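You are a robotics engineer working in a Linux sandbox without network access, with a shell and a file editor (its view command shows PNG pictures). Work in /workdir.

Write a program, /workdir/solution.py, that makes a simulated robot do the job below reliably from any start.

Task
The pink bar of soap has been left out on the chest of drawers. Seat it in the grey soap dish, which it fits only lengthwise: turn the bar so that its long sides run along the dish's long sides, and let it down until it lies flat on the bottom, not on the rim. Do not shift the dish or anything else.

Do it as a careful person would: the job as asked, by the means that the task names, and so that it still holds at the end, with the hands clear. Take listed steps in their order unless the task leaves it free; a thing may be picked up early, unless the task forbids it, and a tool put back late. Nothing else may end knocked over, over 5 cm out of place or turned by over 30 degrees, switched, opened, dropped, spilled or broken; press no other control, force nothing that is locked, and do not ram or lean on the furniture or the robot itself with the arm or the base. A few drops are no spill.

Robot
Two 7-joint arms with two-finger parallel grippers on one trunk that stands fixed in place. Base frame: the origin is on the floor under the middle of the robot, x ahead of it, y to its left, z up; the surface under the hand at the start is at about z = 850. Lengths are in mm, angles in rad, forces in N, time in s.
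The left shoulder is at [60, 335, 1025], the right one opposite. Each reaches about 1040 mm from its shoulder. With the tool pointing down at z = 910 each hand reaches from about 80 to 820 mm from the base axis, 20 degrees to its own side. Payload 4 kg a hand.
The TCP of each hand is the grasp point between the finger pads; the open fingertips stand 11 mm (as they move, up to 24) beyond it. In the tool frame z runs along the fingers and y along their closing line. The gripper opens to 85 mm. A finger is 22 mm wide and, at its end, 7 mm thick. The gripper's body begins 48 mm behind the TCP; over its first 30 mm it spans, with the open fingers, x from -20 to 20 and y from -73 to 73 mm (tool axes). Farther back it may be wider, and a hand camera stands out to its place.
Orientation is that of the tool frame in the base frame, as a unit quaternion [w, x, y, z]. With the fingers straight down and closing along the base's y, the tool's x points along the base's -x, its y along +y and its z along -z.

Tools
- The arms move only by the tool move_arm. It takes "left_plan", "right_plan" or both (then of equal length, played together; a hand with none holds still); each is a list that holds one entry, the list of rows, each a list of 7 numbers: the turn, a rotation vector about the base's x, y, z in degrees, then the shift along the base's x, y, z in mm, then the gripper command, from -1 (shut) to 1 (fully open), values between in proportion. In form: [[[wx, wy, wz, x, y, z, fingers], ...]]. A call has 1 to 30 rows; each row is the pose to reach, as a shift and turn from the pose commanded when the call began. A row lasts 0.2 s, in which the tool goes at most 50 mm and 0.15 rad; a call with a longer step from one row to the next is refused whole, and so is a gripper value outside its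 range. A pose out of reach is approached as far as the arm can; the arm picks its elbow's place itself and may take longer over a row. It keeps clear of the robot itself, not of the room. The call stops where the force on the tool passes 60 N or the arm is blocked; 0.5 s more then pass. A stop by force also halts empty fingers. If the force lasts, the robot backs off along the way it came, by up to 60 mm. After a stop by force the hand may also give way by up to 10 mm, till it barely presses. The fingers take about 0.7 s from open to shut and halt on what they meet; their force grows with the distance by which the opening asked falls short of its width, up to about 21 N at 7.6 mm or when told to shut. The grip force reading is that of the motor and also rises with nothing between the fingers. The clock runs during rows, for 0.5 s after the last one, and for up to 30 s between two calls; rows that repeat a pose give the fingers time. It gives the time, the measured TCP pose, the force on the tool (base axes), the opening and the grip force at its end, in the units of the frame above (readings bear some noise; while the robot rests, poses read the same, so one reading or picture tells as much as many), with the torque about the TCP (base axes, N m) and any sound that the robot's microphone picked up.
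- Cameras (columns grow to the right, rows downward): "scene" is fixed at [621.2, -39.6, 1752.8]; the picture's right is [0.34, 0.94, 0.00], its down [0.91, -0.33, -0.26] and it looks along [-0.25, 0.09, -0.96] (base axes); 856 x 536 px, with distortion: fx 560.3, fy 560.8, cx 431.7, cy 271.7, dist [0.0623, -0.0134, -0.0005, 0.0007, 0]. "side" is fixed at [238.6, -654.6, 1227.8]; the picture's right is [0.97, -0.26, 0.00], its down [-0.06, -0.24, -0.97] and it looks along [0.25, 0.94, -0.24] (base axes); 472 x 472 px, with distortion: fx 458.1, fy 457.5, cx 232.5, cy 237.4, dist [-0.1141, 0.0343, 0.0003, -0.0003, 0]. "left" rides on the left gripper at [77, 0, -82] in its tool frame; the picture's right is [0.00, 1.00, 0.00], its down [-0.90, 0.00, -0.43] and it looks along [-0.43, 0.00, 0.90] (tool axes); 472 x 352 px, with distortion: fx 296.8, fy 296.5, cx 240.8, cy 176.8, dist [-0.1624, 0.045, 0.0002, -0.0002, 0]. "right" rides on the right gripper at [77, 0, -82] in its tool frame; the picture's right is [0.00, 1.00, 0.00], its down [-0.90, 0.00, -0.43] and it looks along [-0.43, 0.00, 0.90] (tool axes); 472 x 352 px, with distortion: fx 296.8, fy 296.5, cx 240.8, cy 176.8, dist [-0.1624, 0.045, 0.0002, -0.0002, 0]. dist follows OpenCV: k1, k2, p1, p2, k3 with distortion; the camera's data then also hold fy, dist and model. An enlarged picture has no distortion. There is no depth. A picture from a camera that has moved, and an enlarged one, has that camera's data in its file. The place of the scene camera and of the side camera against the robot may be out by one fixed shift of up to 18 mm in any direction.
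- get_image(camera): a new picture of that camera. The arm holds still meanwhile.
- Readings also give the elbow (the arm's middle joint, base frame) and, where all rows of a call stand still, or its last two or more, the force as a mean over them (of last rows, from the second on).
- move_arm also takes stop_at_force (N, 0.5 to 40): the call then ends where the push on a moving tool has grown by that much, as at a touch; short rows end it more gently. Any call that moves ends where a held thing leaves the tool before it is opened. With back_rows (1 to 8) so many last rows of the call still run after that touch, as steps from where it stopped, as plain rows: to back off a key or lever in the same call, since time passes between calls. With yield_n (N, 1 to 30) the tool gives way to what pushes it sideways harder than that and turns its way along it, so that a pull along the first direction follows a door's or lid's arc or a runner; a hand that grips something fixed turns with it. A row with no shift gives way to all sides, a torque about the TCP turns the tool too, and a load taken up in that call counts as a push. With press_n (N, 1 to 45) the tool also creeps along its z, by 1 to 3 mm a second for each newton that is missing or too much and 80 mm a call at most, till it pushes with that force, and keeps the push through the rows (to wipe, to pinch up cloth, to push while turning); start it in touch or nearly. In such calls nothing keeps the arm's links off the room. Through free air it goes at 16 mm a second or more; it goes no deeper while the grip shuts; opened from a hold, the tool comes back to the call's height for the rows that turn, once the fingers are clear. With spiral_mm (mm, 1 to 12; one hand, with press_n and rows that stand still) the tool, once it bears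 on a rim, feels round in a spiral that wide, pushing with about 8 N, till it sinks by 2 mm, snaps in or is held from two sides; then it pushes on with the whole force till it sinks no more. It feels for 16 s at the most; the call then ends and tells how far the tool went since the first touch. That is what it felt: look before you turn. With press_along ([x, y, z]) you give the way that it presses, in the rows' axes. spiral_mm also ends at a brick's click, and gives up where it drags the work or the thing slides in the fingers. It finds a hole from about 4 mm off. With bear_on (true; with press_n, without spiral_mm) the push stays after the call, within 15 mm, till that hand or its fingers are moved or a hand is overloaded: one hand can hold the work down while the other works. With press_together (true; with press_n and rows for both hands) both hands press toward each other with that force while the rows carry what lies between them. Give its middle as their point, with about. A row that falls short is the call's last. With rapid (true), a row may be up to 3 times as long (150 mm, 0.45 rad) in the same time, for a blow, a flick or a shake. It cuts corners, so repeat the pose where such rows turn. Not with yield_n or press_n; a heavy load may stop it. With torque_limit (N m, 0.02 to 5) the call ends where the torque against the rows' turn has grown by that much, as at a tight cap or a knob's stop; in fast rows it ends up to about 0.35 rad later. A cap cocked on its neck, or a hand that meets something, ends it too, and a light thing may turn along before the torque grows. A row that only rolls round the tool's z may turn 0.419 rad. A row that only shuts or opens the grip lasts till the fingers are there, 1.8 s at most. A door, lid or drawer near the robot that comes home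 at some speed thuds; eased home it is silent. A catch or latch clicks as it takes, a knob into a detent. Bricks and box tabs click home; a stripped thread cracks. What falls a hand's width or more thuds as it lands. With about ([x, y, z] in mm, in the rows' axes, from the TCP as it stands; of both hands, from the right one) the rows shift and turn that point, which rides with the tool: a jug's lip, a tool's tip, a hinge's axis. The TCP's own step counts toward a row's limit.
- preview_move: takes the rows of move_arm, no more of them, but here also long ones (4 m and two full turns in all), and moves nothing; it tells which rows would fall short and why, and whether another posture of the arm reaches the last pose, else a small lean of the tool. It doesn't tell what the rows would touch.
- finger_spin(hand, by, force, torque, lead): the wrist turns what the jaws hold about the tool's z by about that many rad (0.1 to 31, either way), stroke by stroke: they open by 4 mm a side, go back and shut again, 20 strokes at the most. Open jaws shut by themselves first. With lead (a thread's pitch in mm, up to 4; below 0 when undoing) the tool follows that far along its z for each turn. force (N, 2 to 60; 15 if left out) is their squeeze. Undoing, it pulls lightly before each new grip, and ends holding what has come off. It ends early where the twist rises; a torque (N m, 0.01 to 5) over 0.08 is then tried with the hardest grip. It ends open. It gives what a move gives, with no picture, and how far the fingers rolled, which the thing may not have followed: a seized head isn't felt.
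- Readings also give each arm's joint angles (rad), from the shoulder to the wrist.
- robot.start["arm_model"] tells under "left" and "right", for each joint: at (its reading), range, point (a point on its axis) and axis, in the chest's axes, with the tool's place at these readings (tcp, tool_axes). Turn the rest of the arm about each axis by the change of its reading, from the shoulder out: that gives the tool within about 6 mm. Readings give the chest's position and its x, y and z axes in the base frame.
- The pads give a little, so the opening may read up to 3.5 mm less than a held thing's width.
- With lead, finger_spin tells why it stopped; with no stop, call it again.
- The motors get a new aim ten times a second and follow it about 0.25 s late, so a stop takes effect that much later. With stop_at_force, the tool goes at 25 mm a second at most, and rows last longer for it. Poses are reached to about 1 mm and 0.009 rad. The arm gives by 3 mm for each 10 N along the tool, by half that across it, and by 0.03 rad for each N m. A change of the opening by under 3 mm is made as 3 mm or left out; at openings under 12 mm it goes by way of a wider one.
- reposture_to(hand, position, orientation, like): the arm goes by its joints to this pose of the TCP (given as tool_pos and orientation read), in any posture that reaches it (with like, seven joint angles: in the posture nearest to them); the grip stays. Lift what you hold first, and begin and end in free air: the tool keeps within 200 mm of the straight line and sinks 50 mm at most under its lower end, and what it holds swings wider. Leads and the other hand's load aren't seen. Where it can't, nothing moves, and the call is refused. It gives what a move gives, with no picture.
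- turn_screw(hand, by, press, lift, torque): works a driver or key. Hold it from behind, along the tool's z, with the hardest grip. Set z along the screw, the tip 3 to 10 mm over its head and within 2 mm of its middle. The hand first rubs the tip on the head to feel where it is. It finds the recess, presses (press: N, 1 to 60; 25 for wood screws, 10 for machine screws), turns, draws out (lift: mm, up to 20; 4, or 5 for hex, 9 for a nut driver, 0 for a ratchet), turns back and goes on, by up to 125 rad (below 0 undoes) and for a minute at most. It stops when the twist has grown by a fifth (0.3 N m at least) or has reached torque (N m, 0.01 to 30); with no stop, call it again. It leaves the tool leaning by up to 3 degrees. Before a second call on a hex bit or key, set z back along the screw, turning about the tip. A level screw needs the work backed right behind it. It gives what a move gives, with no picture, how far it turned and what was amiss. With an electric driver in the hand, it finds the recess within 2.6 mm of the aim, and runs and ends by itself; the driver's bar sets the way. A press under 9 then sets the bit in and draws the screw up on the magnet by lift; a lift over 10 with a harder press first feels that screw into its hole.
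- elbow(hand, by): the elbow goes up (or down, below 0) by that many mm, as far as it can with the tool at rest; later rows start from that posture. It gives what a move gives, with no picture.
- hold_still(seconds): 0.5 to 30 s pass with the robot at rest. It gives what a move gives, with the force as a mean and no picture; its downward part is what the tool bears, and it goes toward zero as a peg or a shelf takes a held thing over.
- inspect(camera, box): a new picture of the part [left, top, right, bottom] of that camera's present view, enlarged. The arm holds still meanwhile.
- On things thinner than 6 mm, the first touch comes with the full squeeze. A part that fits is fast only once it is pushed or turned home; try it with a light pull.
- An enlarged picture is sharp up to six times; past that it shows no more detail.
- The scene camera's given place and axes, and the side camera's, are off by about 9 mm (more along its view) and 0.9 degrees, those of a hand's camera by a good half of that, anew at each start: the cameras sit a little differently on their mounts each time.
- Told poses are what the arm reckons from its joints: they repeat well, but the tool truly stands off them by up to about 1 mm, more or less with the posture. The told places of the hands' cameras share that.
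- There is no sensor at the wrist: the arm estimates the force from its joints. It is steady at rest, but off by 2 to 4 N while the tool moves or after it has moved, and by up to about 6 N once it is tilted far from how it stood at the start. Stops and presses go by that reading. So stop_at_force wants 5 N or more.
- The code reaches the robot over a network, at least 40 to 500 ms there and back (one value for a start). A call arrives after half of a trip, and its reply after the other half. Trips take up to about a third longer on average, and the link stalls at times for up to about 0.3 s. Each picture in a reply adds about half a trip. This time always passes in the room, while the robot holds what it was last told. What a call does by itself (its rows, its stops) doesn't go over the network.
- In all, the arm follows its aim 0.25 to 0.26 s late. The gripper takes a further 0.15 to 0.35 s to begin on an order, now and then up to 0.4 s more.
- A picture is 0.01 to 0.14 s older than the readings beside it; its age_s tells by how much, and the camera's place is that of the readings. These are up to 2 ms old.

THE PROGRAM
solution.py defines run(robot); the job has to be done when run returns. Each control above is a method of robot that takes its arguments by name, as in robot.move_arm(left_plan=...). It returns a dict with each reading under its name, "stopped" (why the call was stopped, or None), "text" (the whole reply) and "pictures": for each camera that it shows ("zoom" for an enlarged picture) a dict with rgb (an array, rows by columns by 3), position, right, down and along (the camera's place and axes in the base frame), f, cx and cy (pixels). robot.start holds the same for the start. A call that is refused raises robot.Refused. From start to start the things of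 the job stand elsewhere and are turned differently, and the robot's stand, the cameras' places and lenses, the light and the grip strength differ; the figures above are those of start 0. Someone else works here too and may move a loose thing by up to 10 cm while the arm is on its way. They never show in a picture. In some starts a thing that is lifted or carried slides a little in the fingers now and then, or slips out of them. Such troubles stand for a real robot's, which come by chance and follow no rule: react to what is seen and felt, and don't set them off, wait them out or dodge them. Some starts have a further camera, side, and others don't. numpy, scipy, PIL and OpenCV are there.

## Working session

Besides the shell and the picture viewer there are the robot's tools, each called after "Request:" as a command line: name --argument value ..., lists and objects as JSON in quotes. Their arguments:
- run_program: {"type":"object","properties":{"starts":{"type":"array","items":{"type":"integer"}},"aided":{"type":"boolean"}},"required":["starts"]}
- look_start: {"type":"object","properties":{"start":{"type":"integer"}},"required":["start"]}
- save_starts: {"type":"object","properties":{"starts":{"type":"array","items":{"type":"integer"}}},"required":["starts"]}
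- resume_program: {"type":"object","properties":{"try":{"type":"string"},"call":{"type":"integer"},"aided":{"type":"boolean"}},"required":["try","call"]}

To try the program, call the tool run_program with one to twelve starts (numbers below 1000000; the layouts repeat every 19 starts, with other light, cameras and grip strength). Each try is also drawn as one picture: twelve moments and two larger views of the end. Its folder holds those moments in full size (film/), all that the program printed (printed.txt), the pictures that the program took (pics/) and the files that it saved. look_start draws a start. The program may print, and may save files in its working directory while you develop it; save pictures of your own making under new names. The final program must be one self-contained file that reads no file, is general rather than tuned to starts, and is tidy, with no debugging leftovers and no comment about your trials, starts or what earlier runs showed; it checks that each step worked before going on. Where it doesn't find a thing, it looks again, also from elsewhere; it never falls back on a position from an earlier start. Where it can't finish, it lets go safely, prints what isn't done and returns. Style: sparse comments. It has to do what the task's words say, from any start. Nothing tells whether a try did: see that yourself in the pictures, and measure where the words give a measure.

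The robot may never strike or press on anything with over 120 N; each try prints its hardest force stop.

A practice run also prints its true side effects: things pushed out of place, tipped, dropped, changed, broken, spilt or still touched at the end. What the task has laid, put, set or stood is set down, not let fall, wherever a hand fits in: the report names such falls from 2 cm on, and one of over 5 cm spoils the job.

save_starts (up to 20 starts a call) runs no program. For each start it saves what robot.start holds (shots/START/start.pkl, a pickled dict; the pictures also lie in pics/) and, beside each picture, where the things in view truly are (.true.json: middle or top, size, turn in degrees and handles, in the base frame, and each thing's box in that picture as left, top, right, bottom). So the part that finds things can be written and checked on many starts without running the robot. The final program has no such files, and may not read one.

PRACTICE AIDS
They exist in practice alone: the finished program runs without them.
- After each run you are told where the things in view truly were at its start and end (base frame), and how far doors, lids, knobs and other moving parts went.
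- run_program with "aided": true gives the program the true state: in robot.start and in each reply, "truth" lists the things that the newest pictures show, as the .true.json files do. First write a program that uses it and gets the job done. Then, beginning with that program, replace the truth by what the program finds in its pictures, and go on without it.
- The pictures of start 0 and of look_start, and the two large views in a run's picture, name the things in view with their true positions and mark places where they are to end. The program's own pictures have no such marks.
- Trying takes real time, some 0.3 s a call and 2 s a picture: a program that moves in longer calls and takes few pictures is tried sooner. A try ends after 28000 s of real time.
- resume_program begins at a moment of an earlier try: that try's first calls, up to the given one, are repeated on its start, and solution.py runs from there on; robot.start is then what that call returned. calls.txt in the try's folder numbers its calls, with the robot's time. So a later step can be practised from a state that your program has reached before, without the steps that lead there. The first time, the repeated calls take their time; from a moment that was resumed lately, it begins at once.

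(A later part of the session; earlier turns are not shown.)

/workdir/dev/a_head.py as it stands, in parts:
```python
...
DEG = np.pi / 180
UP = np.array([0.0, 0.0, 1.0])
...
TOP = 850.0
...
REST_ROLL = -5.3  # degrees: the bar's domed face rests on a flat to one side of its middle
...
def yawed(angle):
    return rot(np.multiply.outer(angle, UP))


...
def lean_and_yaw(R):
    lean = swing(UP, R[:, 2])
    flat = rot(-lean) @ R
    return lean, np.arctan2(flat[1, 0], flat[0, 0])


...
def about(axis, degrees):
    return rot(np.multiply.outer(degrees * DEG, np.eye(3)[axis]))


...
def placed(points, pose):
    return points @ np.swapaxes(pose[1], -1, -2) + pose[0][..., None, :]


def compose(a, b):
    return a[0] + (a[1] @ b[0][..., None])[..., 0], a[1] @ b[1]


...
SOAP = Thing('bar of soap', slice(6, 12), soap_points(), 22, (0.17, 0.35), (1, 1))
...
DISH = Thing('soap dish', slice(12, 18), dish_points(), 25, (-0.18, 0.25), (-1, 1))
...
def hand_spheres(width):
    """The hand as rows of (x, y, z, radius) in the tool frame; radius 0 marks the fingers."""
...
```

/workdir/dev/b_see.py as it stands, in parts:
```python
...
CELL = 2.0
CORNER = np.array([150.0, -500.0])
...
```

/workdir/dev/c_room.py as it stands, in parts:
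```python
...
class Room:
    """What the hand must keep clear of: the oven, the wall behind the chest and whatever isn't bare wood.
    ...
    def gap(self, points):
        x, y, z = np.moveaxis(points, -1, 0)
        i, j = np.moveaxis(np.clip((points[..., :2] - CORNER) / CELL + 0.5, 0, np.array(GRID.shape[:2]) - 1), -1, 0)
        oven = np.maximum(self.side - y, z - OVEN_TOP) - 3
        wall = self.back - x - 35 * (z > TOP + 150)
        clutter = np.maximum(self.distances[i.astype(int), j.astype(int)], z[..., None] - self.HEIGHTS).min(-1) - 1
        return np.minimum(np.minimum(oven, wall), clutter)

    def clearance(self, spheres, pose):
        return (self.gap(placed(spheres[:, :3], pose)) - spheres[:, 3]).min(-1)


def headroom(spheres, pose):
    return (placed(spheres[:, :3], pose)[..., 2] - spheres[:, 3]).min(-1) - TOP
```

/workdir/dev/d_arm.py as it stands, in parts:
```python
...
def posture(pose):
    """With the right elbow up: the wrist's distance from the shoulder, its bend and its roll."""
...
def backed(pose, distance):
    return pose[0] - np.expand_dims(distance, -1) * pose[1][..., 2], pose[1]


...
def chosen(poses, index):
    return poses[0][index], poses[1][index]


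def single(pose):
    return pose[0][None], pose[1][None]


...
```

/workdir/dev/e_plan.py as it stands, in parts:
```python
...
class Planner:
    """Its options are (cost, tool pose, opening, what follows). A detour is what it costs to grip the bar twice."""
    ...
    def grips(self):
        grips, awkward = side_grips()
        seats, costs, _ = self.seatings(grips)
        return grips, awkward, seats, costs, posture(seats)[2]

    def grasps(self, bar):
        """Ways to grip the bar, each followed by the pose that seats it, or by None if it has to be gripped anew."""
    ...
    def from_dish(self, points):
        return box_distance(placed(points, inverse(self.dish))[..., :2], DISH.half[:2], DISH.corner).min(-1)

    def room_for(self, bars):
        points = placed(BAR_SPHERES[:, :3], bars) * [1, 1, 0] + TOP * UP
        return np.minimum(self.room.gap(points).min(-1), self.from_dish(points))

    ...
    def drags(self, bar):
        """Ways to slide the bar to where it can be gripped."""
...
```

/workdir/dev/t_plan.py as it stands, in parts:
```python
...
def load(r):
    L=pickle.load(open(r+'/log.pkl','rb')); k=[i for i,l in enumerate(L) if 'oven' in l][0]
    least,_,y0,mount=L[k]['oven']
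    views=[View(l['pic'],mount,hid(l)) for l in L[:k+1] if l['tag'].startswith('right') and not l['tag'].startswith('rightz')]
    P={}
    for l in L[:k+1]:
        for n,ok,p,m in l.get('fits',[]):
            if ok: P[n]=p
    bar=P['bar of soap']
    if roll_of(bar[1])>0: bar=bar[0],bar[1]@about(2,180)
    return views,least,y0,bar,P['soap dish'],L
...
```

Request:
run_program --starts '[1012,1018,1019,1020,1021,1022,1023,1024,1025]'

```text
start 1012: the program ran to its end; ended at 144 s after 91 calls; force stops 0; side effects: none; picture: runs/038_start1012/film.png
truly, at the start (base frame, mm): bar of soap middle [657.0, 64.0, 865.0], turned -36.0 degrees; soap dish middle [798.0, -62.0, 862.0], turned 101.0 degrees; mini oven temperature dial middle [583.0, 159.0, 1042.0], turned to -0.0 degrees (shut 0.0, open 270.0); mini oven timer dial middle [583.0, 159.0, 944.0], turned to 0.0 degrees (shut 0.0, open 270.0); mini oven door middle [597.0, 379.0, 993.0], turned to -0.0 degrees (shut 0.0, open 88.0); polymer clay bear middle [615.0, -135.0, 857.0], turned -100.0 degrees; small baking tin middle [614.0, -100.0, 857.0], turned 90.0 degrees; polymer clay heart middle [613.0, -65.0, 857.0], turned -100.0 degrees; dial middle [814.0, -230.0, 898.0], turned to 0.0 degrees (shut 0.0, open 355.0)
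truly, at the end (base frame, mm): bar of soap middle [799.0, -64.0, 874.0], turned -79.0 degrees; soap dish middle [798.0, -62.0, 862.0], turned 101.0 degrees; dial middle [814.0, -230.0, 898.0], turned to 0.0 degrees (shut 0.0, open 355.0); kitchen timer middle [814.0, -230.0, 867.0], turned -90.0 degrees; polymer clay bear middle [615.0, -135.0, 857.0], turned -100.0 degrees; small baking tin middle [614.0, -100.0, 857.0], turned 90.0 degrees; polymer clay heart middle [613.0, -65.0, 857.0], turned -100.0 degrees; mini oven plug middle [1038.0, -50.0, 1050.0], turned -90.0 degrees; mini oven door middle [597.0, 379.0, 993.0], turned to -0.0 degrees (shut 0.0, open 88.0); mini oven temperature dial middle [583.0, 159.0, 1042.0], turned to -0.0 degrees (shut 0.0, open 270.0)
truly, parts that move: mini oven temperature dial turns from 0 (shut) to 270 (open) degrees: -0 at the start, -0 to -0 on the way, -0 at the end; mini oven timer dial turns from 0 (shut) to 270 (open) degrees: 0 at the start, 0 to 0 on the way, 0 at the end; mini oven door turns from 0 (shut) to 88 (open) degrees: -0 at the start, -0 to -0 on the way, -0 at the end; dial turns from 0 (shut) to 355 (open) degrees: 0 at the start, 0 to 0 on the way, 0 at the end; top chest drawer slides from 0 (shut) to 393 (open) mm: 0 at the start, 0 to 0 on the way, 0 at the end; second chest drawer slides from 0 (shut) to 393 (open) mm: 0 at the start, 0 to 0 on the way, 0 at the end
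The bar of soap lies flat in the dish.

start 1018: the program ran to its end; ended at 78 s after 56 calls; force stops 0; side effects: none; picture: runs/038_start1018/film.png
truly, at the start (base frame, mm): bar of soap middle [381.0, 122.0, 865.0], turned 130.0 degrees; soap dish middle [595.0, -48.0, 862.0], turned 14.0 degrees; mini oven temperature dial middle [333.0, 209.0, 1042.0], turned to -0.0 degrees (shut 0.0, open 270.0); mini oven timer dial middle [333.0, 209.0, 944.0], turned to 0.0 degrees (shut 0.0, open 270.0); polymer clay bear middle [401.0, -115.0, 857.0], turned -100.0 degrees; small baking tin middle [400.0, -80.0, 857.0], turned 90.0 degrees; dial middle [600.0, -210.0, 898.0], turned to 0.0 degrees (shut 0.0, open 355.0); polymer clay heart middle [399.0, -45.0, 857.0], turned -100.0 degrees; mini oven door middle [347.0, 429.0, 993.0], turned to -0.0 degrees (shut 0.0, open 88.0); kitchen timer middle [600.0, -210.0, 867.0], turned -90.0 degrees; mini oven plug middle [788.0, 0.0, 1050.0], turned -90.0 degrees; mini oven cord middle [743.0, 73.0, 890.0]; top chest drawer middle [460.0, 200.0, 721.0], slid to 0.0 (shut 0.0, open 393.0)
truly, at the end (base frame, mm): bar of soap middle [596.0, -50.0, 874.0], turned 13.0 degrees; soap dish middle [595.0, -48.0, 862.0], turned 14.0 degrees; mini oven door middle [347.0, 429.0, 993.0], turned to -0.0 degrees (shut 0.0, open 88.0); dial middle [600.0, -210.0, 898.0], turned to 0.0 degrees (shut 0.0, open 355.0); mini oven temperature dial middle [333.0, 209.0, 1042.0], turned to -0.0 degrees (shut 0.0, open 270.0); kitchen timer middle [600.0, -210.0, 867.0], turned -90.0 degrees; mini oven plug middle [788.0, 0.0, 1050.0], turned -90.0 degrees; mini oven timer dial middle [333.0, 209.0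, 944.0], turned to 0.0 degrees (shut 0.0, open 270.0); polymer clay bear middle [401.0, -115.0, 857.0], turned -100.0 degrees; small baking tin middle [400.0, -80.0, 857.0], turned 90.0 degrees; polymer clay heart middle [399.0, -45.0, 857.0], turned -100.0 degrees; mini oven cord middle [743.0, 73.0, 890.0]
truly, parts that move: mini oven temperature dial turns from 0 (shut) to 270 (open) degrees: -0 at the start, -0 to -0 on the way, -0 at the end; mini oven timer dial turns from 0 (shut) to 270 (open) degrees: 0 at the start, 0 to 0 on the way, 0 at the end; dial turns from 0 (shut) to 355 (open) degrees: 0 at the start, 0 to 0 on the way, 0 at the end; mini oven door turns from 0 (shut) to 88 (open) degrees: -0 at the start, -0 to -0 on the way, -0 at the end; top chest drawer slides from 0 (shut) to 393 (open) mm: 0 at the start, 0 to 0 on the way, 0 at the end; second chest drawer slides from 0 (shut) to 393 (open) mm: 0 at the start, 0 to 0 on the way, 0 at the end
The bar of soap lies flat in the dish.

start 1019: the program ran to its end; ended at 64 s after 56 calls; force stops 0; side effects: none; picture: runs/038_start1019/film.png
truly, at the start (base frame, mm): bar of soap middle [424.0, 98.0, 865.0], turned -149.0 degrees; soap dish middle [582.0, 16.0, 862.0], turned 144.0 degrees; mini oven temperature dial middle [333.0, 208.0, 1042.0], turned to -0.0 degrees (shut 0.0, open 270.0); mini oven timer dial middle [333.0, 208.0, 944.0], turned to 0.0 degrees (shut 0.0, open 270.0); mini oven door middle [347.0, 429.0, 993.0], turned to -0.0 degrees (shut 0.0, open 88.0); polymer clay bear middle [340.0, -85.0, 857.0], turned -100.0 degrees; small baking tin middle [339.0, -50.0, 857.0], turned 90.0 degrees; dial middle [539.0, -180.0, 898.0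], turned to 0.0 degrees (shut 0.0, open 355.0); polymer clay heart middle [338.0, -15.0, 857.0], turned -100.0 degrees; kitchen timer middle [539.0, -180.0, 867.0], turned -90.0 degrees
truly, at the end (base frame, mm): bar of soap middle [583.0, 18.0, 874.0], turned 144.0 degrees; soap dish middle [582.0, 16.0, 862.0], turned 144.0 degrees; mini oven door middle [347.0, 429.0, 993.0], turned to -0.0 degrees (shut 0.0, open 88.0); dial middle [539.0, -180.0, 898.0], turned to 0.0 degrees (shut 0.0, open 355.0); mini oven temperature dial middle [333.0, 208.0, 1042.0], turned to -0.0 degrees (shut 0.0, open 270.0); kitchen timer middle [539.0, -180.0, 867.0], turned -90.0 degrees; mini oven plug middle [788.0, 0.0, 1050.0], turned -90.0 degrees; mini oven timer dial middle [333.0, 208.0, 944.0], turned to 0.0 degrees (shut 0.0, open 270.0); polymer clay bear middle [340.0, -85.0, 857.0], turned -100.0 degrees; small baking tin middle [339.0, -50.0, 857.0], turned 90.0 degrees; polymer clay heart middle [338.0, -15.0, 857.0], turned -100.0 degrees; mini oven cord middle [743.0, 72.0, 890.0]
truly, parts that move: mini oven temperature dial turns from 0 (shut) to 270 (open) degrees: -0 at the start, -0 to -0 on the way, -0 at the end; mini oven timer dial turns from 0 (shut) to 270 (open) degrees: 0 at the start, 0 to 0 on the way, 0 at the end; mini oven door turns from 0 (shut) to 88 (open) degrees: -0 at the start, -0 to -0 on the way, -0 at the end; dial turns from 0 (shut) to 355 (open) degrees: 0 at the start, 0 to 0 on the way, 0 at the end; top chest drawer slides from 0 (shut) to 393 (open) mm: 0 at the start, 0 to 0 on the way, 0 at the end
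The bar of soap lies flat in the dish.

start 1020: the program ran to its end; ended at 86 s after 57 calls; force stops 0; side effects: none; picture: runs/038_start1020/film.png
truly, at the start (base frame, mm): bar of soap middle [403.0, 73.0, 865.0], turned -49.0 degrees; soap dish middle [567.0, 46.0, 862.0], turned -27.0 degrees; mini oven door middle [397.0, 379.0, 993.0], turned to -0.0 degrees (shut 0.0, open 88.0); mini oven temperature dial middle [383.0, 159.0, 1042.0], turned to -0.0 degrees (shut 0.0, open 270.0); mini oven timer dial middle [383.0, 159.0, 944.0], turned to 0.0 degrees (shut 0.0, open 270.0); polymer clay bear middle [399.0, -135.0, 857.0], turned -100.0 degrees; small baking tin middle [398.0, -100.0, 857.0], turned 90.0 degrees; polymer clay heart middle [397.0, -65.0, 857.0], turned -100.0 degrees; dial middle [598.0, -230.0, 898.0], turned to 0.0 degrees (shut 0.0, open 355.0); kitchen timer middle [598.0, -230.0, 867.0], turned -90.0 degrees; mini oven plug middle [838.0, -50.0, 1050.0], turned -90.0 degrees
truly, at the end (base frame, mm): bar of soap middle [567.0, 45.0, 874.0], turned -26.0 degrees; soap dish middle [567.0, 46.0, 862.0], turned -27.0 degrees; mini oven door middle [397.0, 379.0, 993.0], turned to -0.0 degrees (shut 0.0, open 88.0); dial middle [598.0, -230.0, 898.0], turned to 0.0 degrees (shut 0.0, open 355.0); kitchen timer middle [598.0, -230.0, 867.0], turned -90.0 degrees; polymer clay bear middle [399.0, -135.0, 857.0], turned -100.0 degrees; mini oven temperature dial middle [383.0, 159.0, 1042.0], turned to -0.0 degrees (shut 0.0, open 270.0); polymer clay heart middle [397.0, -65.0, 857.0], turned -100.0 degrees; small baking tin middle [398.0, -100.0, 857.0], turned 90.0 degrees; mini oven plug middle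 [838.0, -50.0, 1050.0], turned -90.0 degrees; mini oven timer dial middle [383.0, 159.0, 944.0], turned to 0.0 degrees (shut 0.0, open 270.0); mini oven cord middle [793.0, 23.0, 890.0]
truly, parts that move: mini oven door turns from 0 (shut) to 88 (open) degrees: -0 at the start, -0 to -0 on the way, -0 at the end; mini oven temperature dial turns from 0 (shut) to 270 (open) degrees: -0 at the start, -0 to -0 on the way, -0 at the end; mini oven timer dial turns from 0 (shut) to 270 (open) degrees: 0 at the start, 0 to 0 on the way, 0 at the end; dial turns from 0 (shut) to 355 (open) degrees: 0 at the start, 0 to 0 on the way, 0 at the end; top chest drawer slides from 0 (shut) to 393 (open) mm: 0 at the start, 0 to 0 on the way, 0 at the end; second chest drawer slides from 0 (shut) to 393 (open) mm: 0 at the start, 0 to 0 on the way, 0 at the end
The bar of soap lies flat in the dish.

start 1021: the program ran to its end; ended at 74 s after 55 calls; force stops 0; side effects: none; picture: runs/038_start1021/film.png
truly, at the start (base frame, mm): bar of soap middle [506.0, 113.0, 865.0], turned 10.0 degrees; soap dish middle [578.0, -22.0, 862.0], turned -167.0 degrees; mini oven temperature dial middle [333.0, 259.0, 1042.0], turned to -0.0 degrees (shut 0.0, open 270.0); mini oven timer dial middle [333.0, 259.0, 944.0], turned to 0.0 degrees (shut 0.0, open 270.0); polymer clay bear middle [401.0, -71.0, 857.0], turned -100.0 degrees; dial middle [600.0, -166.0, 898.0], turned to 0.0 degrees (shut 0.0, open 355.0); small baking tin middle [400.0, -36.0, 857.0], turned 90.0 degrees; mini oven door middle [347.0, 479.0, 993.0], turned to -0.0 degrees (shut 0.0, open 88.0); polymer clay heart middle [399.0, -1.0, 857.0], turned -100.0 degrees; kitchen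 timer middle [600.0, -166.0, 867.0], turned -90.0 degrees; mini oven plug middle [788.0, 50.0, 1050.0], turned -90.0 degrees; top chest drawer middle [460.0, 250.0, 721.0], slid to 0.0 (shut 0.0, open 393.0)
truly, at the end (base frame, mm): bar of soap middle [579.0, -23.0, 874.0], turned 13.0 degrees; soap dish middle [578.0, -22.0, 862.0], turned -167.0 degrees; mini oven temperature dial middle [333.0, 259.0, 1042.0], turned to -0.0 degrees (shut 0.0, open 270.0); mini oven door middle [347.0, 479.0, 993.0], turned to -0.0 degrees (shut 0.0, open 88.0); dial middle [600.0, -166.0, 898.0], turned to 0.0 degrees (shut 0.0, open 355.0); kitchen timer middle [600.0, -166.0, 867.0], turned -90.0 degrees; mini oven timer dial middle [333.0, 259.0, 944.0], turned to 0.0 degrees (shut 0.0, open 270.0); polymer clay bear middle [401.0, -71.0, 857.0], turned -100.0 degrees; mini oven plug middle [788.0, 50.0, 1050.0], turned -90.0 degrees; small baking tin middle [400.0, -36.0, 857.0], turned 90.0 degrees; polymer clay heart middle [399.0, -1.0, 857.0], turned -100.0 degrees; plug middle [729.0, -450.0, 873.0], turned -90.0 degrees
truly, parts that move: mini oven temperature dial turns from 0 (shut) to 270 (open) degrees: -0 at the start, -0 to -0 on the way, -0 at the end; mini oven timer dial turns from 0 (shut) to 270 (open) degrees: 0 at the start, 0 to 0 on the way, 0 at the end; dial turns from 0 (shut) to 355 (open) degrees: 0 at the start, 0 to 0 on the way, 0 at the end; mini oven door turns from 0 (shut) to 88 (open) degrees: -0 at the start, -0 to -0 on the way, -0 at the end; top chest drawer slides from 0 (shut) to 393 (open) mm: 0 at the start, 0 to 0 on the way, 0 at the end; second chest drawer slides from 0 (shut) to 393 (open) mm: 0 at the start, 0 to 0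 on the way, 0 at the end
The bar of soap lies flat in the dish.

start 1022: the program ran to its end; ended at 78 s after 58 calls; force stops 0; side effects: none; picture: runs/038_start1022/film.png
truly, at the start (base frame, mm): bar of soap middle [326.0, 98.0, 865.0], turned 165.0 degrees; soap dish middle [698.0, -99.0, 862.0], turned 25.0 degrees; mini oven temperature dial middle [333.0, 209.0, 1042.0], turned to -0.0 degrees (shut 0.0, open 270.0); mini oven timer dial middle [333.0, 209.0, 944.0], turned to 0.0 degrees (shut 0.0, open 270.0); polymer clay bear middle [401.0, -117.0, 857.0], turned -100.0 degrees; dial middle [600.0, -212.0, 898.0], turned to 0.0 degrees (shut 0.0, open 355.0); small baking tin middle [400.0, -82.0, 857.0], turned 90.0 degrees; mini oven door middle [347.0, 429.0, 993.0], turned to -0.0 degrees (shut 0.0, open 88.0); polymer clay heart middle [399.0, -47.0, 857.0], turned -100.0 degrees; kitchen timer middle [600.0, -212.0, 867.0], turned -90.0 degrees; mini oven plug middle [788.0, 0.0, 1050.0], turned -90.0 degrees; top chest drawer middle [460.0, 200.0, 721.0], slid to 0.0 (shut 0.0, open 393.0); mini oven cord middle [743.0, 73.0, 890.0]
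truly, at the end (base frame, mm): bar of soap middle [698.0, -99.0, 874.0], turned 25.0 degrees; soap dish middle [698.0, -99.0, 862.0], turned 25.0 degrees; mini oven door middle [347.0, 429.0, 993.0], turned to -0.0 degrees (shut 0.0, open 88.0); dial middle [600.0, -212.0, 898.0], turned to 0.0 degrees (shut 0.0, open 355.0); mini oven temperature dial middle [333.0, 209.0, 1042.0], turned to -0.0 degrees (shut 0.0, open 270.0); kitchen timer middle [600.0, -212.0, 867.0], turned -90.0 degrees; mini oven plug middle [788.0, 0.0, 1050.0], turned -90.0 degrees; mini oven timer dial middle [333.0, 209.0, 944.0], turned to 0.0 degrees (shut 0.0, open 270.0); plug middle [729.0, -500.0, 873.0], turned -90.0 degrees; polymer clay bear middle [401.0, -117.0, 857.0], turned -100.0 degrees; small baking tin middle [400.0, -82.0, 857.0], turned 90.0 degrees; polymer clay heart middle [399.0, -47.0, 857.0], turned -100.0 degrees
truly, parts that move: mini oven temperature dial turns from 0 (shut) to 270 (open) degrees: -0 at the start, -0 to -0 on the way, -0 at the end; mini oven timer dial turns from 0 (shut) to 270 (open) degrees: 0 at the start, 0 to 0 on the way, 0 at the end; dial turns from 0 (shut) to 355 (open) degrees: 0 at the start, 0 to 0 on the way, 0 at the end; mini oven door turns from 0 (shut) to 88 (open) degrees: -0 at the start, -0 to -0 on the way, -0 at the end; top chest drawer slides from 0 (shut) to 393 (open) mm: 0 at the start, 0 to 0 on the way, 0 at the end; hot tap turns from 0 (shut) to 85 (open) degrees: 0 at the start, 0 to 0 on the way, 0 at the end; second chest drawer slides from 0 (shut) to 393 (open) mm: 0 at the start, 0 to 0 on the way, 0 at the end
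The bar of soap lies flat in the dish.

start 1023: the program ran to its end; ended at 105 s after 89 calls; force stops 0; side effects: none; picture: runs/038_start1023/film.png
truly, at the start (base frame, mm): bar of soap middle [370.0, 29.0, 865.0], turned 114.0 degrees; soap dish middle [648.0, -30.0, 862.0], turned 177.0 degrees; mini oven temperature dial middle [383.0, 159.0, 1042.0], turned to -0.0 degrees (shut 0.0, open 270.0); mini oven timer dial middle [383.0, 159.0, 944.0], turned to 0.0 degrees (shut 0.0, open 270.0); mini oven door middle [397.0, 379.0, 993.0], turned to -0.0 degrees (shut 0.0, open 88.0); polymer clay bear middle [499.0, -135.0, 857.0], turned -100.0 degrees; small baking tin middle [498.0, -100.0, 857.0], turned 90.0 degrees; polymer clay heart middle [497.0, -65.0, 857.0], turned -100.0 degrees; dial middle [698.0, -230.0, 898.0], turned to 0.0 degrees (shut 0.0, open 355.0); kitchen timer middle [698.0, -230.0, 867.0], turned -90.0 degrees
truly, at the end (base frame, mm): bar of soap middle [648.0, -30.0, 874.0], turned 176.0 degrees; soap dish middle [648.0, -30.0, 862.0], turned 177.0 degrees; mini oven door middle [397.0, 379.0, 993.0], turned to -0.0 degrees (shut 0.0, open 88.0); dial middle [698.0, -230.0, 898.0], turned to 0.0 degrees (shut 0.0, open 355.0); mini oven plug middle [838.0, -50.0, 1050.0], turned -90.0 degrees; kitchen timer middle [698.0, -230.0, 867.0], turned -90.0 degrees; polymer clay bear middle [499.0, -135.0, 857.0], turned -100.0 degrees; mini oven temperature dial middle [383.0, 159.0, 1042.0], turned to -0.0 degrees (shut 0.0, open 270.0); small baking tin middle [498.0, -100.0, 857.0], turned 90.0 degrees; polymer clay heart middle [497.0, -65.0, 857.0], turned -100.0 degrees; mini oven timer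 dial middle [383.0, 159.0, 944.0], turned to 0.0 degrees (shut 0.0, open 270.0); mini oven cord middle [793.0, 23.0, 890.0]
truly, parts that move: mini oven temperature dial turns from 0 (shut) to 270 (open) degrees: -0 at the start, -0 to -0 on the way, -0 at the end; mini oven timer dial turns from 0 (shut) to 270 (open) degrees: 0 at the start, 0 to 0 on the way, 0 at the end; mini oven door turns from 0 (shut) to 88 (open) degrees: -0 at the start, -0 to -0 on the way, -0 at the end; dial turns from 0 (shut) to 355 (open) degrees: 0 at the start, 0 to 0 on the way, 0 at the end; top chest drawer slides from 0 (shut) to 393 (open) mm: 0 at the start, 0 to 0 on the way, 0 at the end; second chest drawer slides from 0 (shut) to 393 (open) mm: 0 at the start, 0 to 0 on the way, 0 at the end
The bar of soap lies flat in the dish.

start 1024: the program ran to its end; ended at 84 s after 57 calls; force stops 0; side effects: none; picture: runs/038_start1024/film.png
truly, at the start (base frame, mm): bar of soap middle [505.0, 55.0, 865.0], turned 125.0 degrees; soap dish middle [663.0, -103.0, 862.0], turned 94.0 degrees; mini oven temperature dial middle [383.0, 159.0, 1042.0], turned to -0.0 degrees (shut 0.0, open 270.0); mini oven timer dial middle [383.0, 159.0, 944.0], turned to 0.0 degrees (shut 0.0, open 270.0); mini oven door middle [397.0, 379.0, 993.0], turned to -0.0 degrees (shut 0.0, open 88.0); polymer clay bear middle [509.0, -135.0, 857.0], turned -100.0 degrees; small baking tin middle [508.0, -100.0, 857.0], turned 90.0 degrees; polymer clay heart middle [507.0, -65.0, 857.0], turned -100.0 degrees
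truly, at the end (base frame, mm): bar of soap middle [665.0, -103.0, 874.0], turned 94.0 degrees; soap dish middle [663.0, -103.0, 862.0], turned 94.0 degrees; mini oven door middle [397.0, 379.0, 993.0], turned to -0.0 degrees (shut 0.0, open 88.0); dial middle [708.0, -230.0, 898.0], turned to 0.0 degrees (shut 0.0, open 355.0); kitchen timer middle [708.0, -230.0, 867.0], turned -90.0 degrees; mini oven plug middle [838.0, -50.0, 1050.0], turned -90.0 degrees; mini oven temperature dial middle [383.0, 159.0, 1042.0], turned to -0.0 degrees (shut 0.0, open 270.0); polymer clay bear middle [509.0, -135.0, 857.0], turned -100.0 degrees; small baking tin middle [508.0, -100.0, 857.0], turned 90.0 degrees; polymer clay heart middle [507.0, -65.0, 857.0], turned -100.0 degrees; mini oven timer dial middle [383.0, 159.0, 944.0], turned to 0.0 degrees (shut 0.0, open 270.0); plug middle [779.0, -550.0, 873.0], turned -90.0 degrees; mini oven cord middle [793.0, 23.0, 890.0]
truly, parts that move: mini oven temperature dial turns from 0 (shut) to 270 (open) degrees: -0 at the start, -0 to -0 on the way, -0 at the end; mini oven timer dial turns from 0 (shut) to 270 (open) degrees: 0 at the start, 0 to 0 on the way, 0 at the end; mini oven door turns from 0 (shut) to 88 (open) degrees: -0 at the start, -0 to -0 on the way, -0 at the end; dial turns from 0 (shut) to 355 (open) degrees: 0 at the start, 0 to 0 on the way, 0 at the end; top chest drawer slides from 0 (shut) to 393 (open) mm: 0 at the start, 0 to 0 on the way, 0 at the end; second chest drawer slides from 0 (shut) to 393 (open) mm: 0 at the start, 0 to 0 on the way, 0 at the end
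The bar of soap lies flat in the dish.

start 1025: the program ran to its end; ended at 67 s after 55 calls; force stops 0; side effects: none; picture: runs/038_start1025/film.png
truly, at the start (base frame, mm): bar of soap middle [572.0, 102.0, 865.0], turned -4.0 degrees; soap dish middle [601.0, -12.0, 862.0], turned 103.0 degrees; mini oven temperature dial middle [333.0, 208.0, 1042.0], turned to -0.0 degrees (shut 0.0, open 270.0); mini oven timer dial middle [333.0, 208.0, 944.0], turned to 0.0 degrees (shut 0.0, open 270.0); dial middle [600.0, -156.0, 898.0], turned to 0.0 degrees (shut 0.0, open 355.0); polymer clay bear middle [401.0, -61.0, 857.0], turned -100.0 degrees; small baking tin middle [400.0, -26.0, 857.0], turned 90.0 degrees; kitchen timer middle [600.0, -156.0, 867.0], turned -90.0 degrees; polymer clay heart middle [399.0, 9.0, 857.0], turned -100.0 degrees; mini oven door middle [347.0, 429.0, 993.0], turned to -0.0 degrees (shut 0.0, open 88.0); mini oven plug middle [788.0, 0.0, 1050.0], turned -90.0 degrees; mini oven cord middle [743.0, 72.0, 890.0]
truly, at the end (base frame, mm): bar of soap middle [604.0, -12.0, 874.0], turned -77.0 degrees; soap dish middle [601.0, -12.0, 862.0], turned 103.0 degrees; mini oven door middle [347.0, 429.0, 993.0], turned to -0.0 degrees (shut 0.0, open 88.0); dial middle [600.0, -156.0, 898.0], turned to 0.0 degrees (shut 0.0, open 355.0); mini oven temperature dial middle [333.0, 208.0, 1042.0], turned to -0.0 degrees (shut 0.0, open 270.0); kitchen timer middle [600.0, -156.0, 867.0], turned -90.0 degrees; mini oven plug middle [788.0, 0.0, 1050.0], turned -90.0 degrees; mini oven timer dial middle [333.0, 208.0, 944.0], turned to 0.0 degrees (shut 0.0, open 270.0); polymer clay bear middle [401.0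, -61.0, 857.0], turned -100.0 degrees; small baking tin middle [400.0, -26.0, 857.0], turned 90.0 degrees; polymer clay heart middle [399.0, 9.0, 857.0], turned -100.0 degrees; mini oven cord middle [743.0, 72.0, 890.0]
truly, parts that move: mini oven temperature dial turns from 0 (shut) to 270 (open) degrees: -0 at the start, -0 to -0 on the way, -0 at the end; mini oven timer dial turns from 0 (shut) to 270 (open) degrees: 0 at the start, 0 to 0 on the way, 0 at the end; dial turns from 0 (shut) to 355 (open) degrees: 0 at the start, 0 to 0 on the way, 0 at the end; mini oven door turns from 0 (shut) to 88 (open) degrees: -0 at the start, -0 to -0 on the way, -0 at the end; top chest drawer slides from 0 (shut) to 393 (open) mm: 0 at the start, 0 to 0 on the way, 0 at the end; second chest drawer slides from 0 (shut) to 393 (open) mm: 0 at the start, 0 to 0 on the way, 0 at the end
The bar of soap lies flat in the dish.
```

```bash
cd /workdir && cat > dev/t_rand.py <<'E'
import sys; sys.path.insert(0,'/workdir/dev')
from t_plan import *
RUNS=['037_start76','037_start77','037_start78','037_start79','037_start80','036_start81','037_start82','037_start83','037_start84','037_start85','037_start86','035_start49','014_start12','014_start13','014_start14','014_start15','014_start16','014_start17','014_start18']
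import os
if not os.path.exists('dev/rooms.pkl'):
    R=[]
    for r in RUNS:
        views,least,y0,bar,dish,L=load('runs/'+r); R.append(Room(views,y0,dish).__dict__)
    pickle.dump(R,open('dev/rooms.pkl','wb'))
R=pickle.load(open('dev/rooms.pkl','rb'))
DX=[383,383,383,383,383,583,432,383,383,383,333,333,333,383,333,333,383,383,333]
def case(seed):
    rng=np.random.default_rng(seed); k=seed%19; room=Room.__new__(Room); room.__dict__=R[k]
    while True:
        dish=np.r_[DX[k]+rng.uniform(165,375),room.side-rng.uniform(75,330),862],yawed(rng.uniform(0,np.pi))
        if room.gap(placed(DISH.points,dish)*[1,1,0]+TOP*UP).min()<8: continue
        bar=np.r_[DX[k]+rng.uniform(-20,290),room.side-rng.uniform(45,120),865],yawed(rng.uniform(0,2*np.pi))@about(0,REST_ROLL)
        P=Planner(room,dish,14)
        if P.room_for(single(bar))[0]>7 and P.from_dish(placed(SOAP.points,bar))>20: return k,P,bar,dish
def tell(p): return '%s y%.0f'%(p[0][:2].round(),lean_and_yaw(p[1])[1]/DEG)
if __name__=='__main__':
  import collections; C=collections.Counter()
  for seed in eval(sys.argv[1]):
    k,P,bar,dish=case(seed); t=time.time()
    if not np.isfinite(P.grips[3].min()): res='NOSEAT'
    else:
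        G=P.grasps(bar)
        if G: b=min(G,key=lambda w:w[0]); res='direct' if b[3] is not None else 'regrip'
        else: res='drag' if P.drags(bar) else 'NODRAG'
    C[res]+=1
    if res.isupper(): print(seed,'L',k,res,'side %.0f back %.0f'%(P.room.side,P.room.back),'bar',tell(bar),'dish',tell(dish),'%.0fs'%(time.time()-t),flush=True)
  print(C)
E
python3 dev/t_rand.py "range(0)"; (timeout 550 python3 dev/t_rand.py "range(0,190)" > /tmp/a.txt &  timeout 550 python3 dev/t_rand.py "range(190,380)" > /tmp/b.txt; wait); cat /tmp/a.txt /tmp/b.txt
```

```text
Traceback (most recent call last):
  File "/workdir/dev/t_rand.py", line 8, in <module>
    views,least,y0,bar,dish,L=load('runs/'+r); R.append(Room(views,y0,dish).__dict__)
                                                        ~~~~^^^^^^^^^^^^^^^
  File "<string>", line 409, in __init__
TypeError: '<' not supported between instances of 'float' and 'NoneType'
Traceback (most recent call last):
  File "/workdir/dev/t_rand.py", line 8, in <module>
    views,least,y0,bar,dish,L=load('runs/'+r); R.append(Room(views,y0,dish).__dict__)
                                                        ~~~~^^^^^^^^^^^^^^^
  File "<string>", line 409, in __init__
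TypeError: '<' not supported between instances of 'float' and 'NoneType'
Traceback (most recent call last):
  File "/workdir/dev/t_rand.py", line 8, in <module>
    views,least,y0,bar,dish,L=load('runs/'+r); R.append(Room(views,y0,dish).__dict__)
                                                        ~~~~^^^^^^^^^^^^^^^
  File "<string>", line 409, in __init__
TypeError: '<' not supported between instances of 'float' and 'NoneType'
```

```bash
cd /workdir && sed -i "s/if 'oven' in l\]\[0\]/if 'oven' in l and l['oven'][1]][0]/; s/least,_,y0,mount=L\[k\]\['oven'\]/least,y0,_,mount=L[k]['oven']/" dev/t_plan.py && python3 dev/t_rand.py "range(0)"; (timeout 550 python3 dev/t_rand.py "range(0,190)" > /tmp/a.txt &  timeout 550 python3 dev/t_rand.py "range(190,380)" > /tmp/b.txt; wait); cat /tmp/a.txt /tmp/b.txt
```

```text
Traceback (most recent call last):
  File "/workdir/dev/t_rand.py", line 8, in <module>
    views,least,y0,bar,dish,L=load('runs/'+r); R.append(Room(views,y0,dish).__dict__)
                              ~~~~^^^^^^^^^^^
  File "/workdir/dev/t_plan.py", line 9, in load
    L=pickle.load(open(r+'/log.pkl','rb')); k=[i for i,l in enumerate(L) if 'oven' in l and l['oven'][1]][0]
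                                              ~~~~~~~~~~~~~~~~~~~~~~~~~~~~~~~~~~~~~~~~~~~~~~~~~~~~~~~~~~~^^^
IndexError: list index out of range
Traceback (most recent call last):
  File "/workdir/dev/t_rand.py", line 8, in <module>
    views,least,y0,bar,dish,L=load('runs/'+r); R.append(Room(views,y0,dish).__dict__)
                              ~~~~^^^^^^^^^^^
  File "/workdir/dev/t_plan.py", line 9, in load
    L=pickle.load(open(r+'/log.pkl','rb')); k=[i for i,l in enumerate(L) if 'oven' in l and l['oven'][1]][0]
                                              ~~~~~~~~~~~~~~~~~~~~~~~~~~~~~~~~~~~~~~~~~~~~~~~~~~~~~~~~~~~^^^
IndexError: list index out of range
Traceback (most recent call last):
  File "/workdir/dev/t_rand.py", line 8, in <module>
    views,least,y0,bar,dish,L=load('runs/'+r); R.append(Room(views,y0,dish).__dict__)
                              ~~~~^^^^^^^^^^^
  File "/workdir/dev/t_plan.py", line 9, in load
    L=pickle.load(open(r+'/log.pkl','rb')); k=[i for i,l in enumerate(L) if 'oven' in l and l['oven'][1]][0]
                                              ~~~~~~~~~~~~~~~~~~~~~~~~~~~~~~~~~~~~~~~~~~~~~~~~~~~~~~~~~~~^^^
IndexError: list index out of range
```

```bash
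cd /workdir && sed -i "s/if 'oven' in l and l\['oven'\]\[1\]\]\[0\]/if 'oven' in l and (l['oven'][1] or l['oven'][2])][0]/; s/least,y0,_,mount=L\[k\]\['oven'\]/least,y1,y0,mount=L[k]['oven']; y0=y0 or y1/" dev/t_plan.py && python3 dev/t_rand.py "range(0)" && (timeout 550 python3 dev/t_rand.py "range(0,190)" > /tmp/a.txt &  timeout 550 python3 dev/t_rand.py "range(190,380)" > /tmp/b.txt; wait); cat /tmp/a.txt /tmp/b.txt
```

```text
Counter()
5 L 5 NOSEAT side 126 back 1028 bar [773.  76.] y-160 dish [925. -49.] y89 4s
6 L 6 NODRAG side 378 back 876 bar [681. 323.] y158 dish [756. 165.] y19 27s
44 L 6 NOSEAT side 378 back 876 bar [546. 309.] y-109 dish [749. 232.] y130 5s
196 L 6 NOSEAT side 378 back 876 bar [699. 325.] y5 dish [782. 197.] y131 5s
250 L 3 NODRAG side 178 back 830 bar [388. 111.] y93 dish [581. -33.] y148 12s
253 L 6 NOSEAT side 378 back 876 bar [616. 310.] y69 dish [744. 300.] y129 4s
```

```bash
cd /workdir && cat > /tmp/c.py <<'E'
import sys; sys.argv=['x','range(0)']; sys.path.insert(0,'/workdir/dev')
from t_rand import *
k,P,bar,dish=case(250)
grips,awk,seats,sc,sr=P.grips; poses=compose(bar,grips); sp=hand_spheres(70)
cl=np.min([P.room.clearance(sp,backed(poses,d)) for d in (0,15,55)],0); st,be,ro=posture(poses); st2,be2,ro2=posture(backed(poses,55))
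for i in np.argsort(-cl)[:8]: print('cl %.1f'%cl[i],'z',poses[1][i][:,2],'x',poses[1][i][:,0],'head %.0f'%headroom(sp,chosen(poses,i)),'post %.0f %.2f %.2f | %.2f %.2f'%(st[i],be[i],ro[i],be2[i],ro2[i]))
d=P.room.distances; im=np.dstack([(d[...,j]<=0)*200 for j in range(3)]).astype(np.uint8)
for th,p,c in((SOAP,bar,(200,120,255)),(DISH,dish,(160,160,160))):
    cv2.polylines(im,[cv2.convexHull(((placed(th.points,p)[:,:2]-CORNER)/CELL)[:,::-1].astype(np.int32))],True,c,1)
cv2.line(im,(int((P.room.side-CORNER[1])/CELL),0),(int((P.room.side-CORNER[1])/CELL),500),(255,255,255))
cv2.imwrite('dev/m.png',im)
s=pickle.load(open('shots/100/start.pkl','rb'))
for h in('left','right'): print(h,[j['range'] for j in s['arm_model'][h]['joints']] if 'joints' in s['arm_model'][h] else s['arm_model'][h])
L=pickle.load(open('runs/037_start82/log.pkl','rb')); print({k:v for k,v in L[-1]['last'].items() if k.startswith('left')})
E
python3 /tmp/c.py | cut -c1-900
```

```text
cl -7.0 z [-0.1  0.5 -0.8] x [0.  0.8 0.5] head 1 post 474 0.70 1.61 | 0.80 1.54
cl -7.0 z [-0.1  0.5 -0.8] x [-0.   0.8  0.5] head 6 post 459 0.61 1.66 | 0.71 1.58
cl -7.0 z [-0.1  0.5 -0.8] x [-0.   0.8  0.5] head 3 post 459 0.61 1.67 | 0.71 1.58
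cl -7.0 z [ 0.1  0.4 -0.9] x [-0.1  0.9  0.4] head 5 post 459 0.48 1.29 | 0.59 1.22
cl -7.0 z [ 0.1  0.4 -0.9] x [-0.1  0.9  0.4] head 7 post 459 0.48 1.29 | 0.60 1.22
cl -7.0 z [ 0.1  0.4 -0.9] x [-0.1  0.9  0.4] head 0 post 444 0.37 1.28 | 0.48 1.19
cl -7.0 z [ 0.1  0.4 -0.9] x [-0.1  0.9  0.4] head 3 post 444 0.38 1.27 | 0.49 1.19
cl -7.0 z [ 0.2  0.4 -0.9] x [-0.1  0.9  0.4] head -4 post 430 0.27 1.25 | 0.37 1.13
left {'at': [-0.074, 0.15603, -0.46391, 1.5694, 0.07016, 1.43222, 2.7454], 'range': [[-3.05433, 3.05433], [-2.19911, 2.19911], [-3.05433, 3.05433], [0.03491, 2.53073], [-3.05433, 3.05433], [-2.04204, 2.04204], [-3.05433, 3.05433]], 'point': [[60.0, 330.0, -128.4], [59.6, 335.4, 0.0], [91.8, 344.1, 207.8], [122.0, 340.7, 416.1], [310.2, 255.4, 387.8], [406.9, 214.9, 373.3], [406.9, 214.6, 205.8]], 'axis': [[0.0, 0.0, -1.0], [-0.0739, 0.9973, 0.0], [0.155, 0.0115, 0.9878], [0.3747, 0.9245, -0.0696], [0.9143, -0.3809, -0.1376], [0.3846, 0.9231, -0.0001], [0.0004, -0.0003, -1.0]], 'slides': [False, False, False, False, False, False, False], 'tcp': [407.0, 214.6, 63.8], 'tool_axes': [[-1.0, -0.0014, -0.0004], [-0.0014, 1.0, -0.0003], [0.0004, -0.0003, -1.0]]}
right {'at': [-0.13474, 0.30177, -0.76463, 1.43588, 0.20769, 1.48493, 2.51624], 'range': [[-3.05433, 3.05433], [-2.19911, 2.19911], [-3.05433, 3.05433], [0.03491, 2.53073], [-3.05433, 3.05433], [-2.04204, 2.04204], [-3.05433, 3.05433]], 'point': [[60.0, -330.0, -128.4], [59.3, -335.3, 0.0], [120.4, -350.0, 200.9], [178.8, -353.3, 403.1], [343.7, -226.8, 386.8], [429.3, -164.9, 377.9], [429.4, -164.6, 210.5]], 'axis': [[0.0, 0.0, 1.0], [0.1344, 0.9909, 0.0], [-0.2946, 0.0399, -0.9548], [-0.558, 0.8039, 0.2058], [-0.8084, -0.5826, 0.0842], [-0.5847, 0.8113, 0.0003], [-0.0012, -0.0012, 1.0]], 'slides': [False,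 False, False, False, False, False, False], 'tcp': [429.5, -164.4, 68.4], 'tool_axes': [[-1.0, 0.0009, -0.0012], [0.0009, 1.0, 0.0012], [0.0012, 0.0012, -1.0]]}
{'left_tool_pos': [230.1, 399.2, 1224.5], 'left_orientation': [0.0, 0.0, 1.0, 0.0], 'left_ft_force': [-0.3, 0.9, -0.2], 'left_ft_torque': [-0.02, 0.02, -0.13], 'left_gripper_width': 85.3, 'left_grip_force': 0.0, 'left_joint angles': [1.178, -0.541, 0.621, 1.522, 0.344, 2.049, 2.677], 'left_elbow': [-16.0, 530.1, 1387.1]}
```

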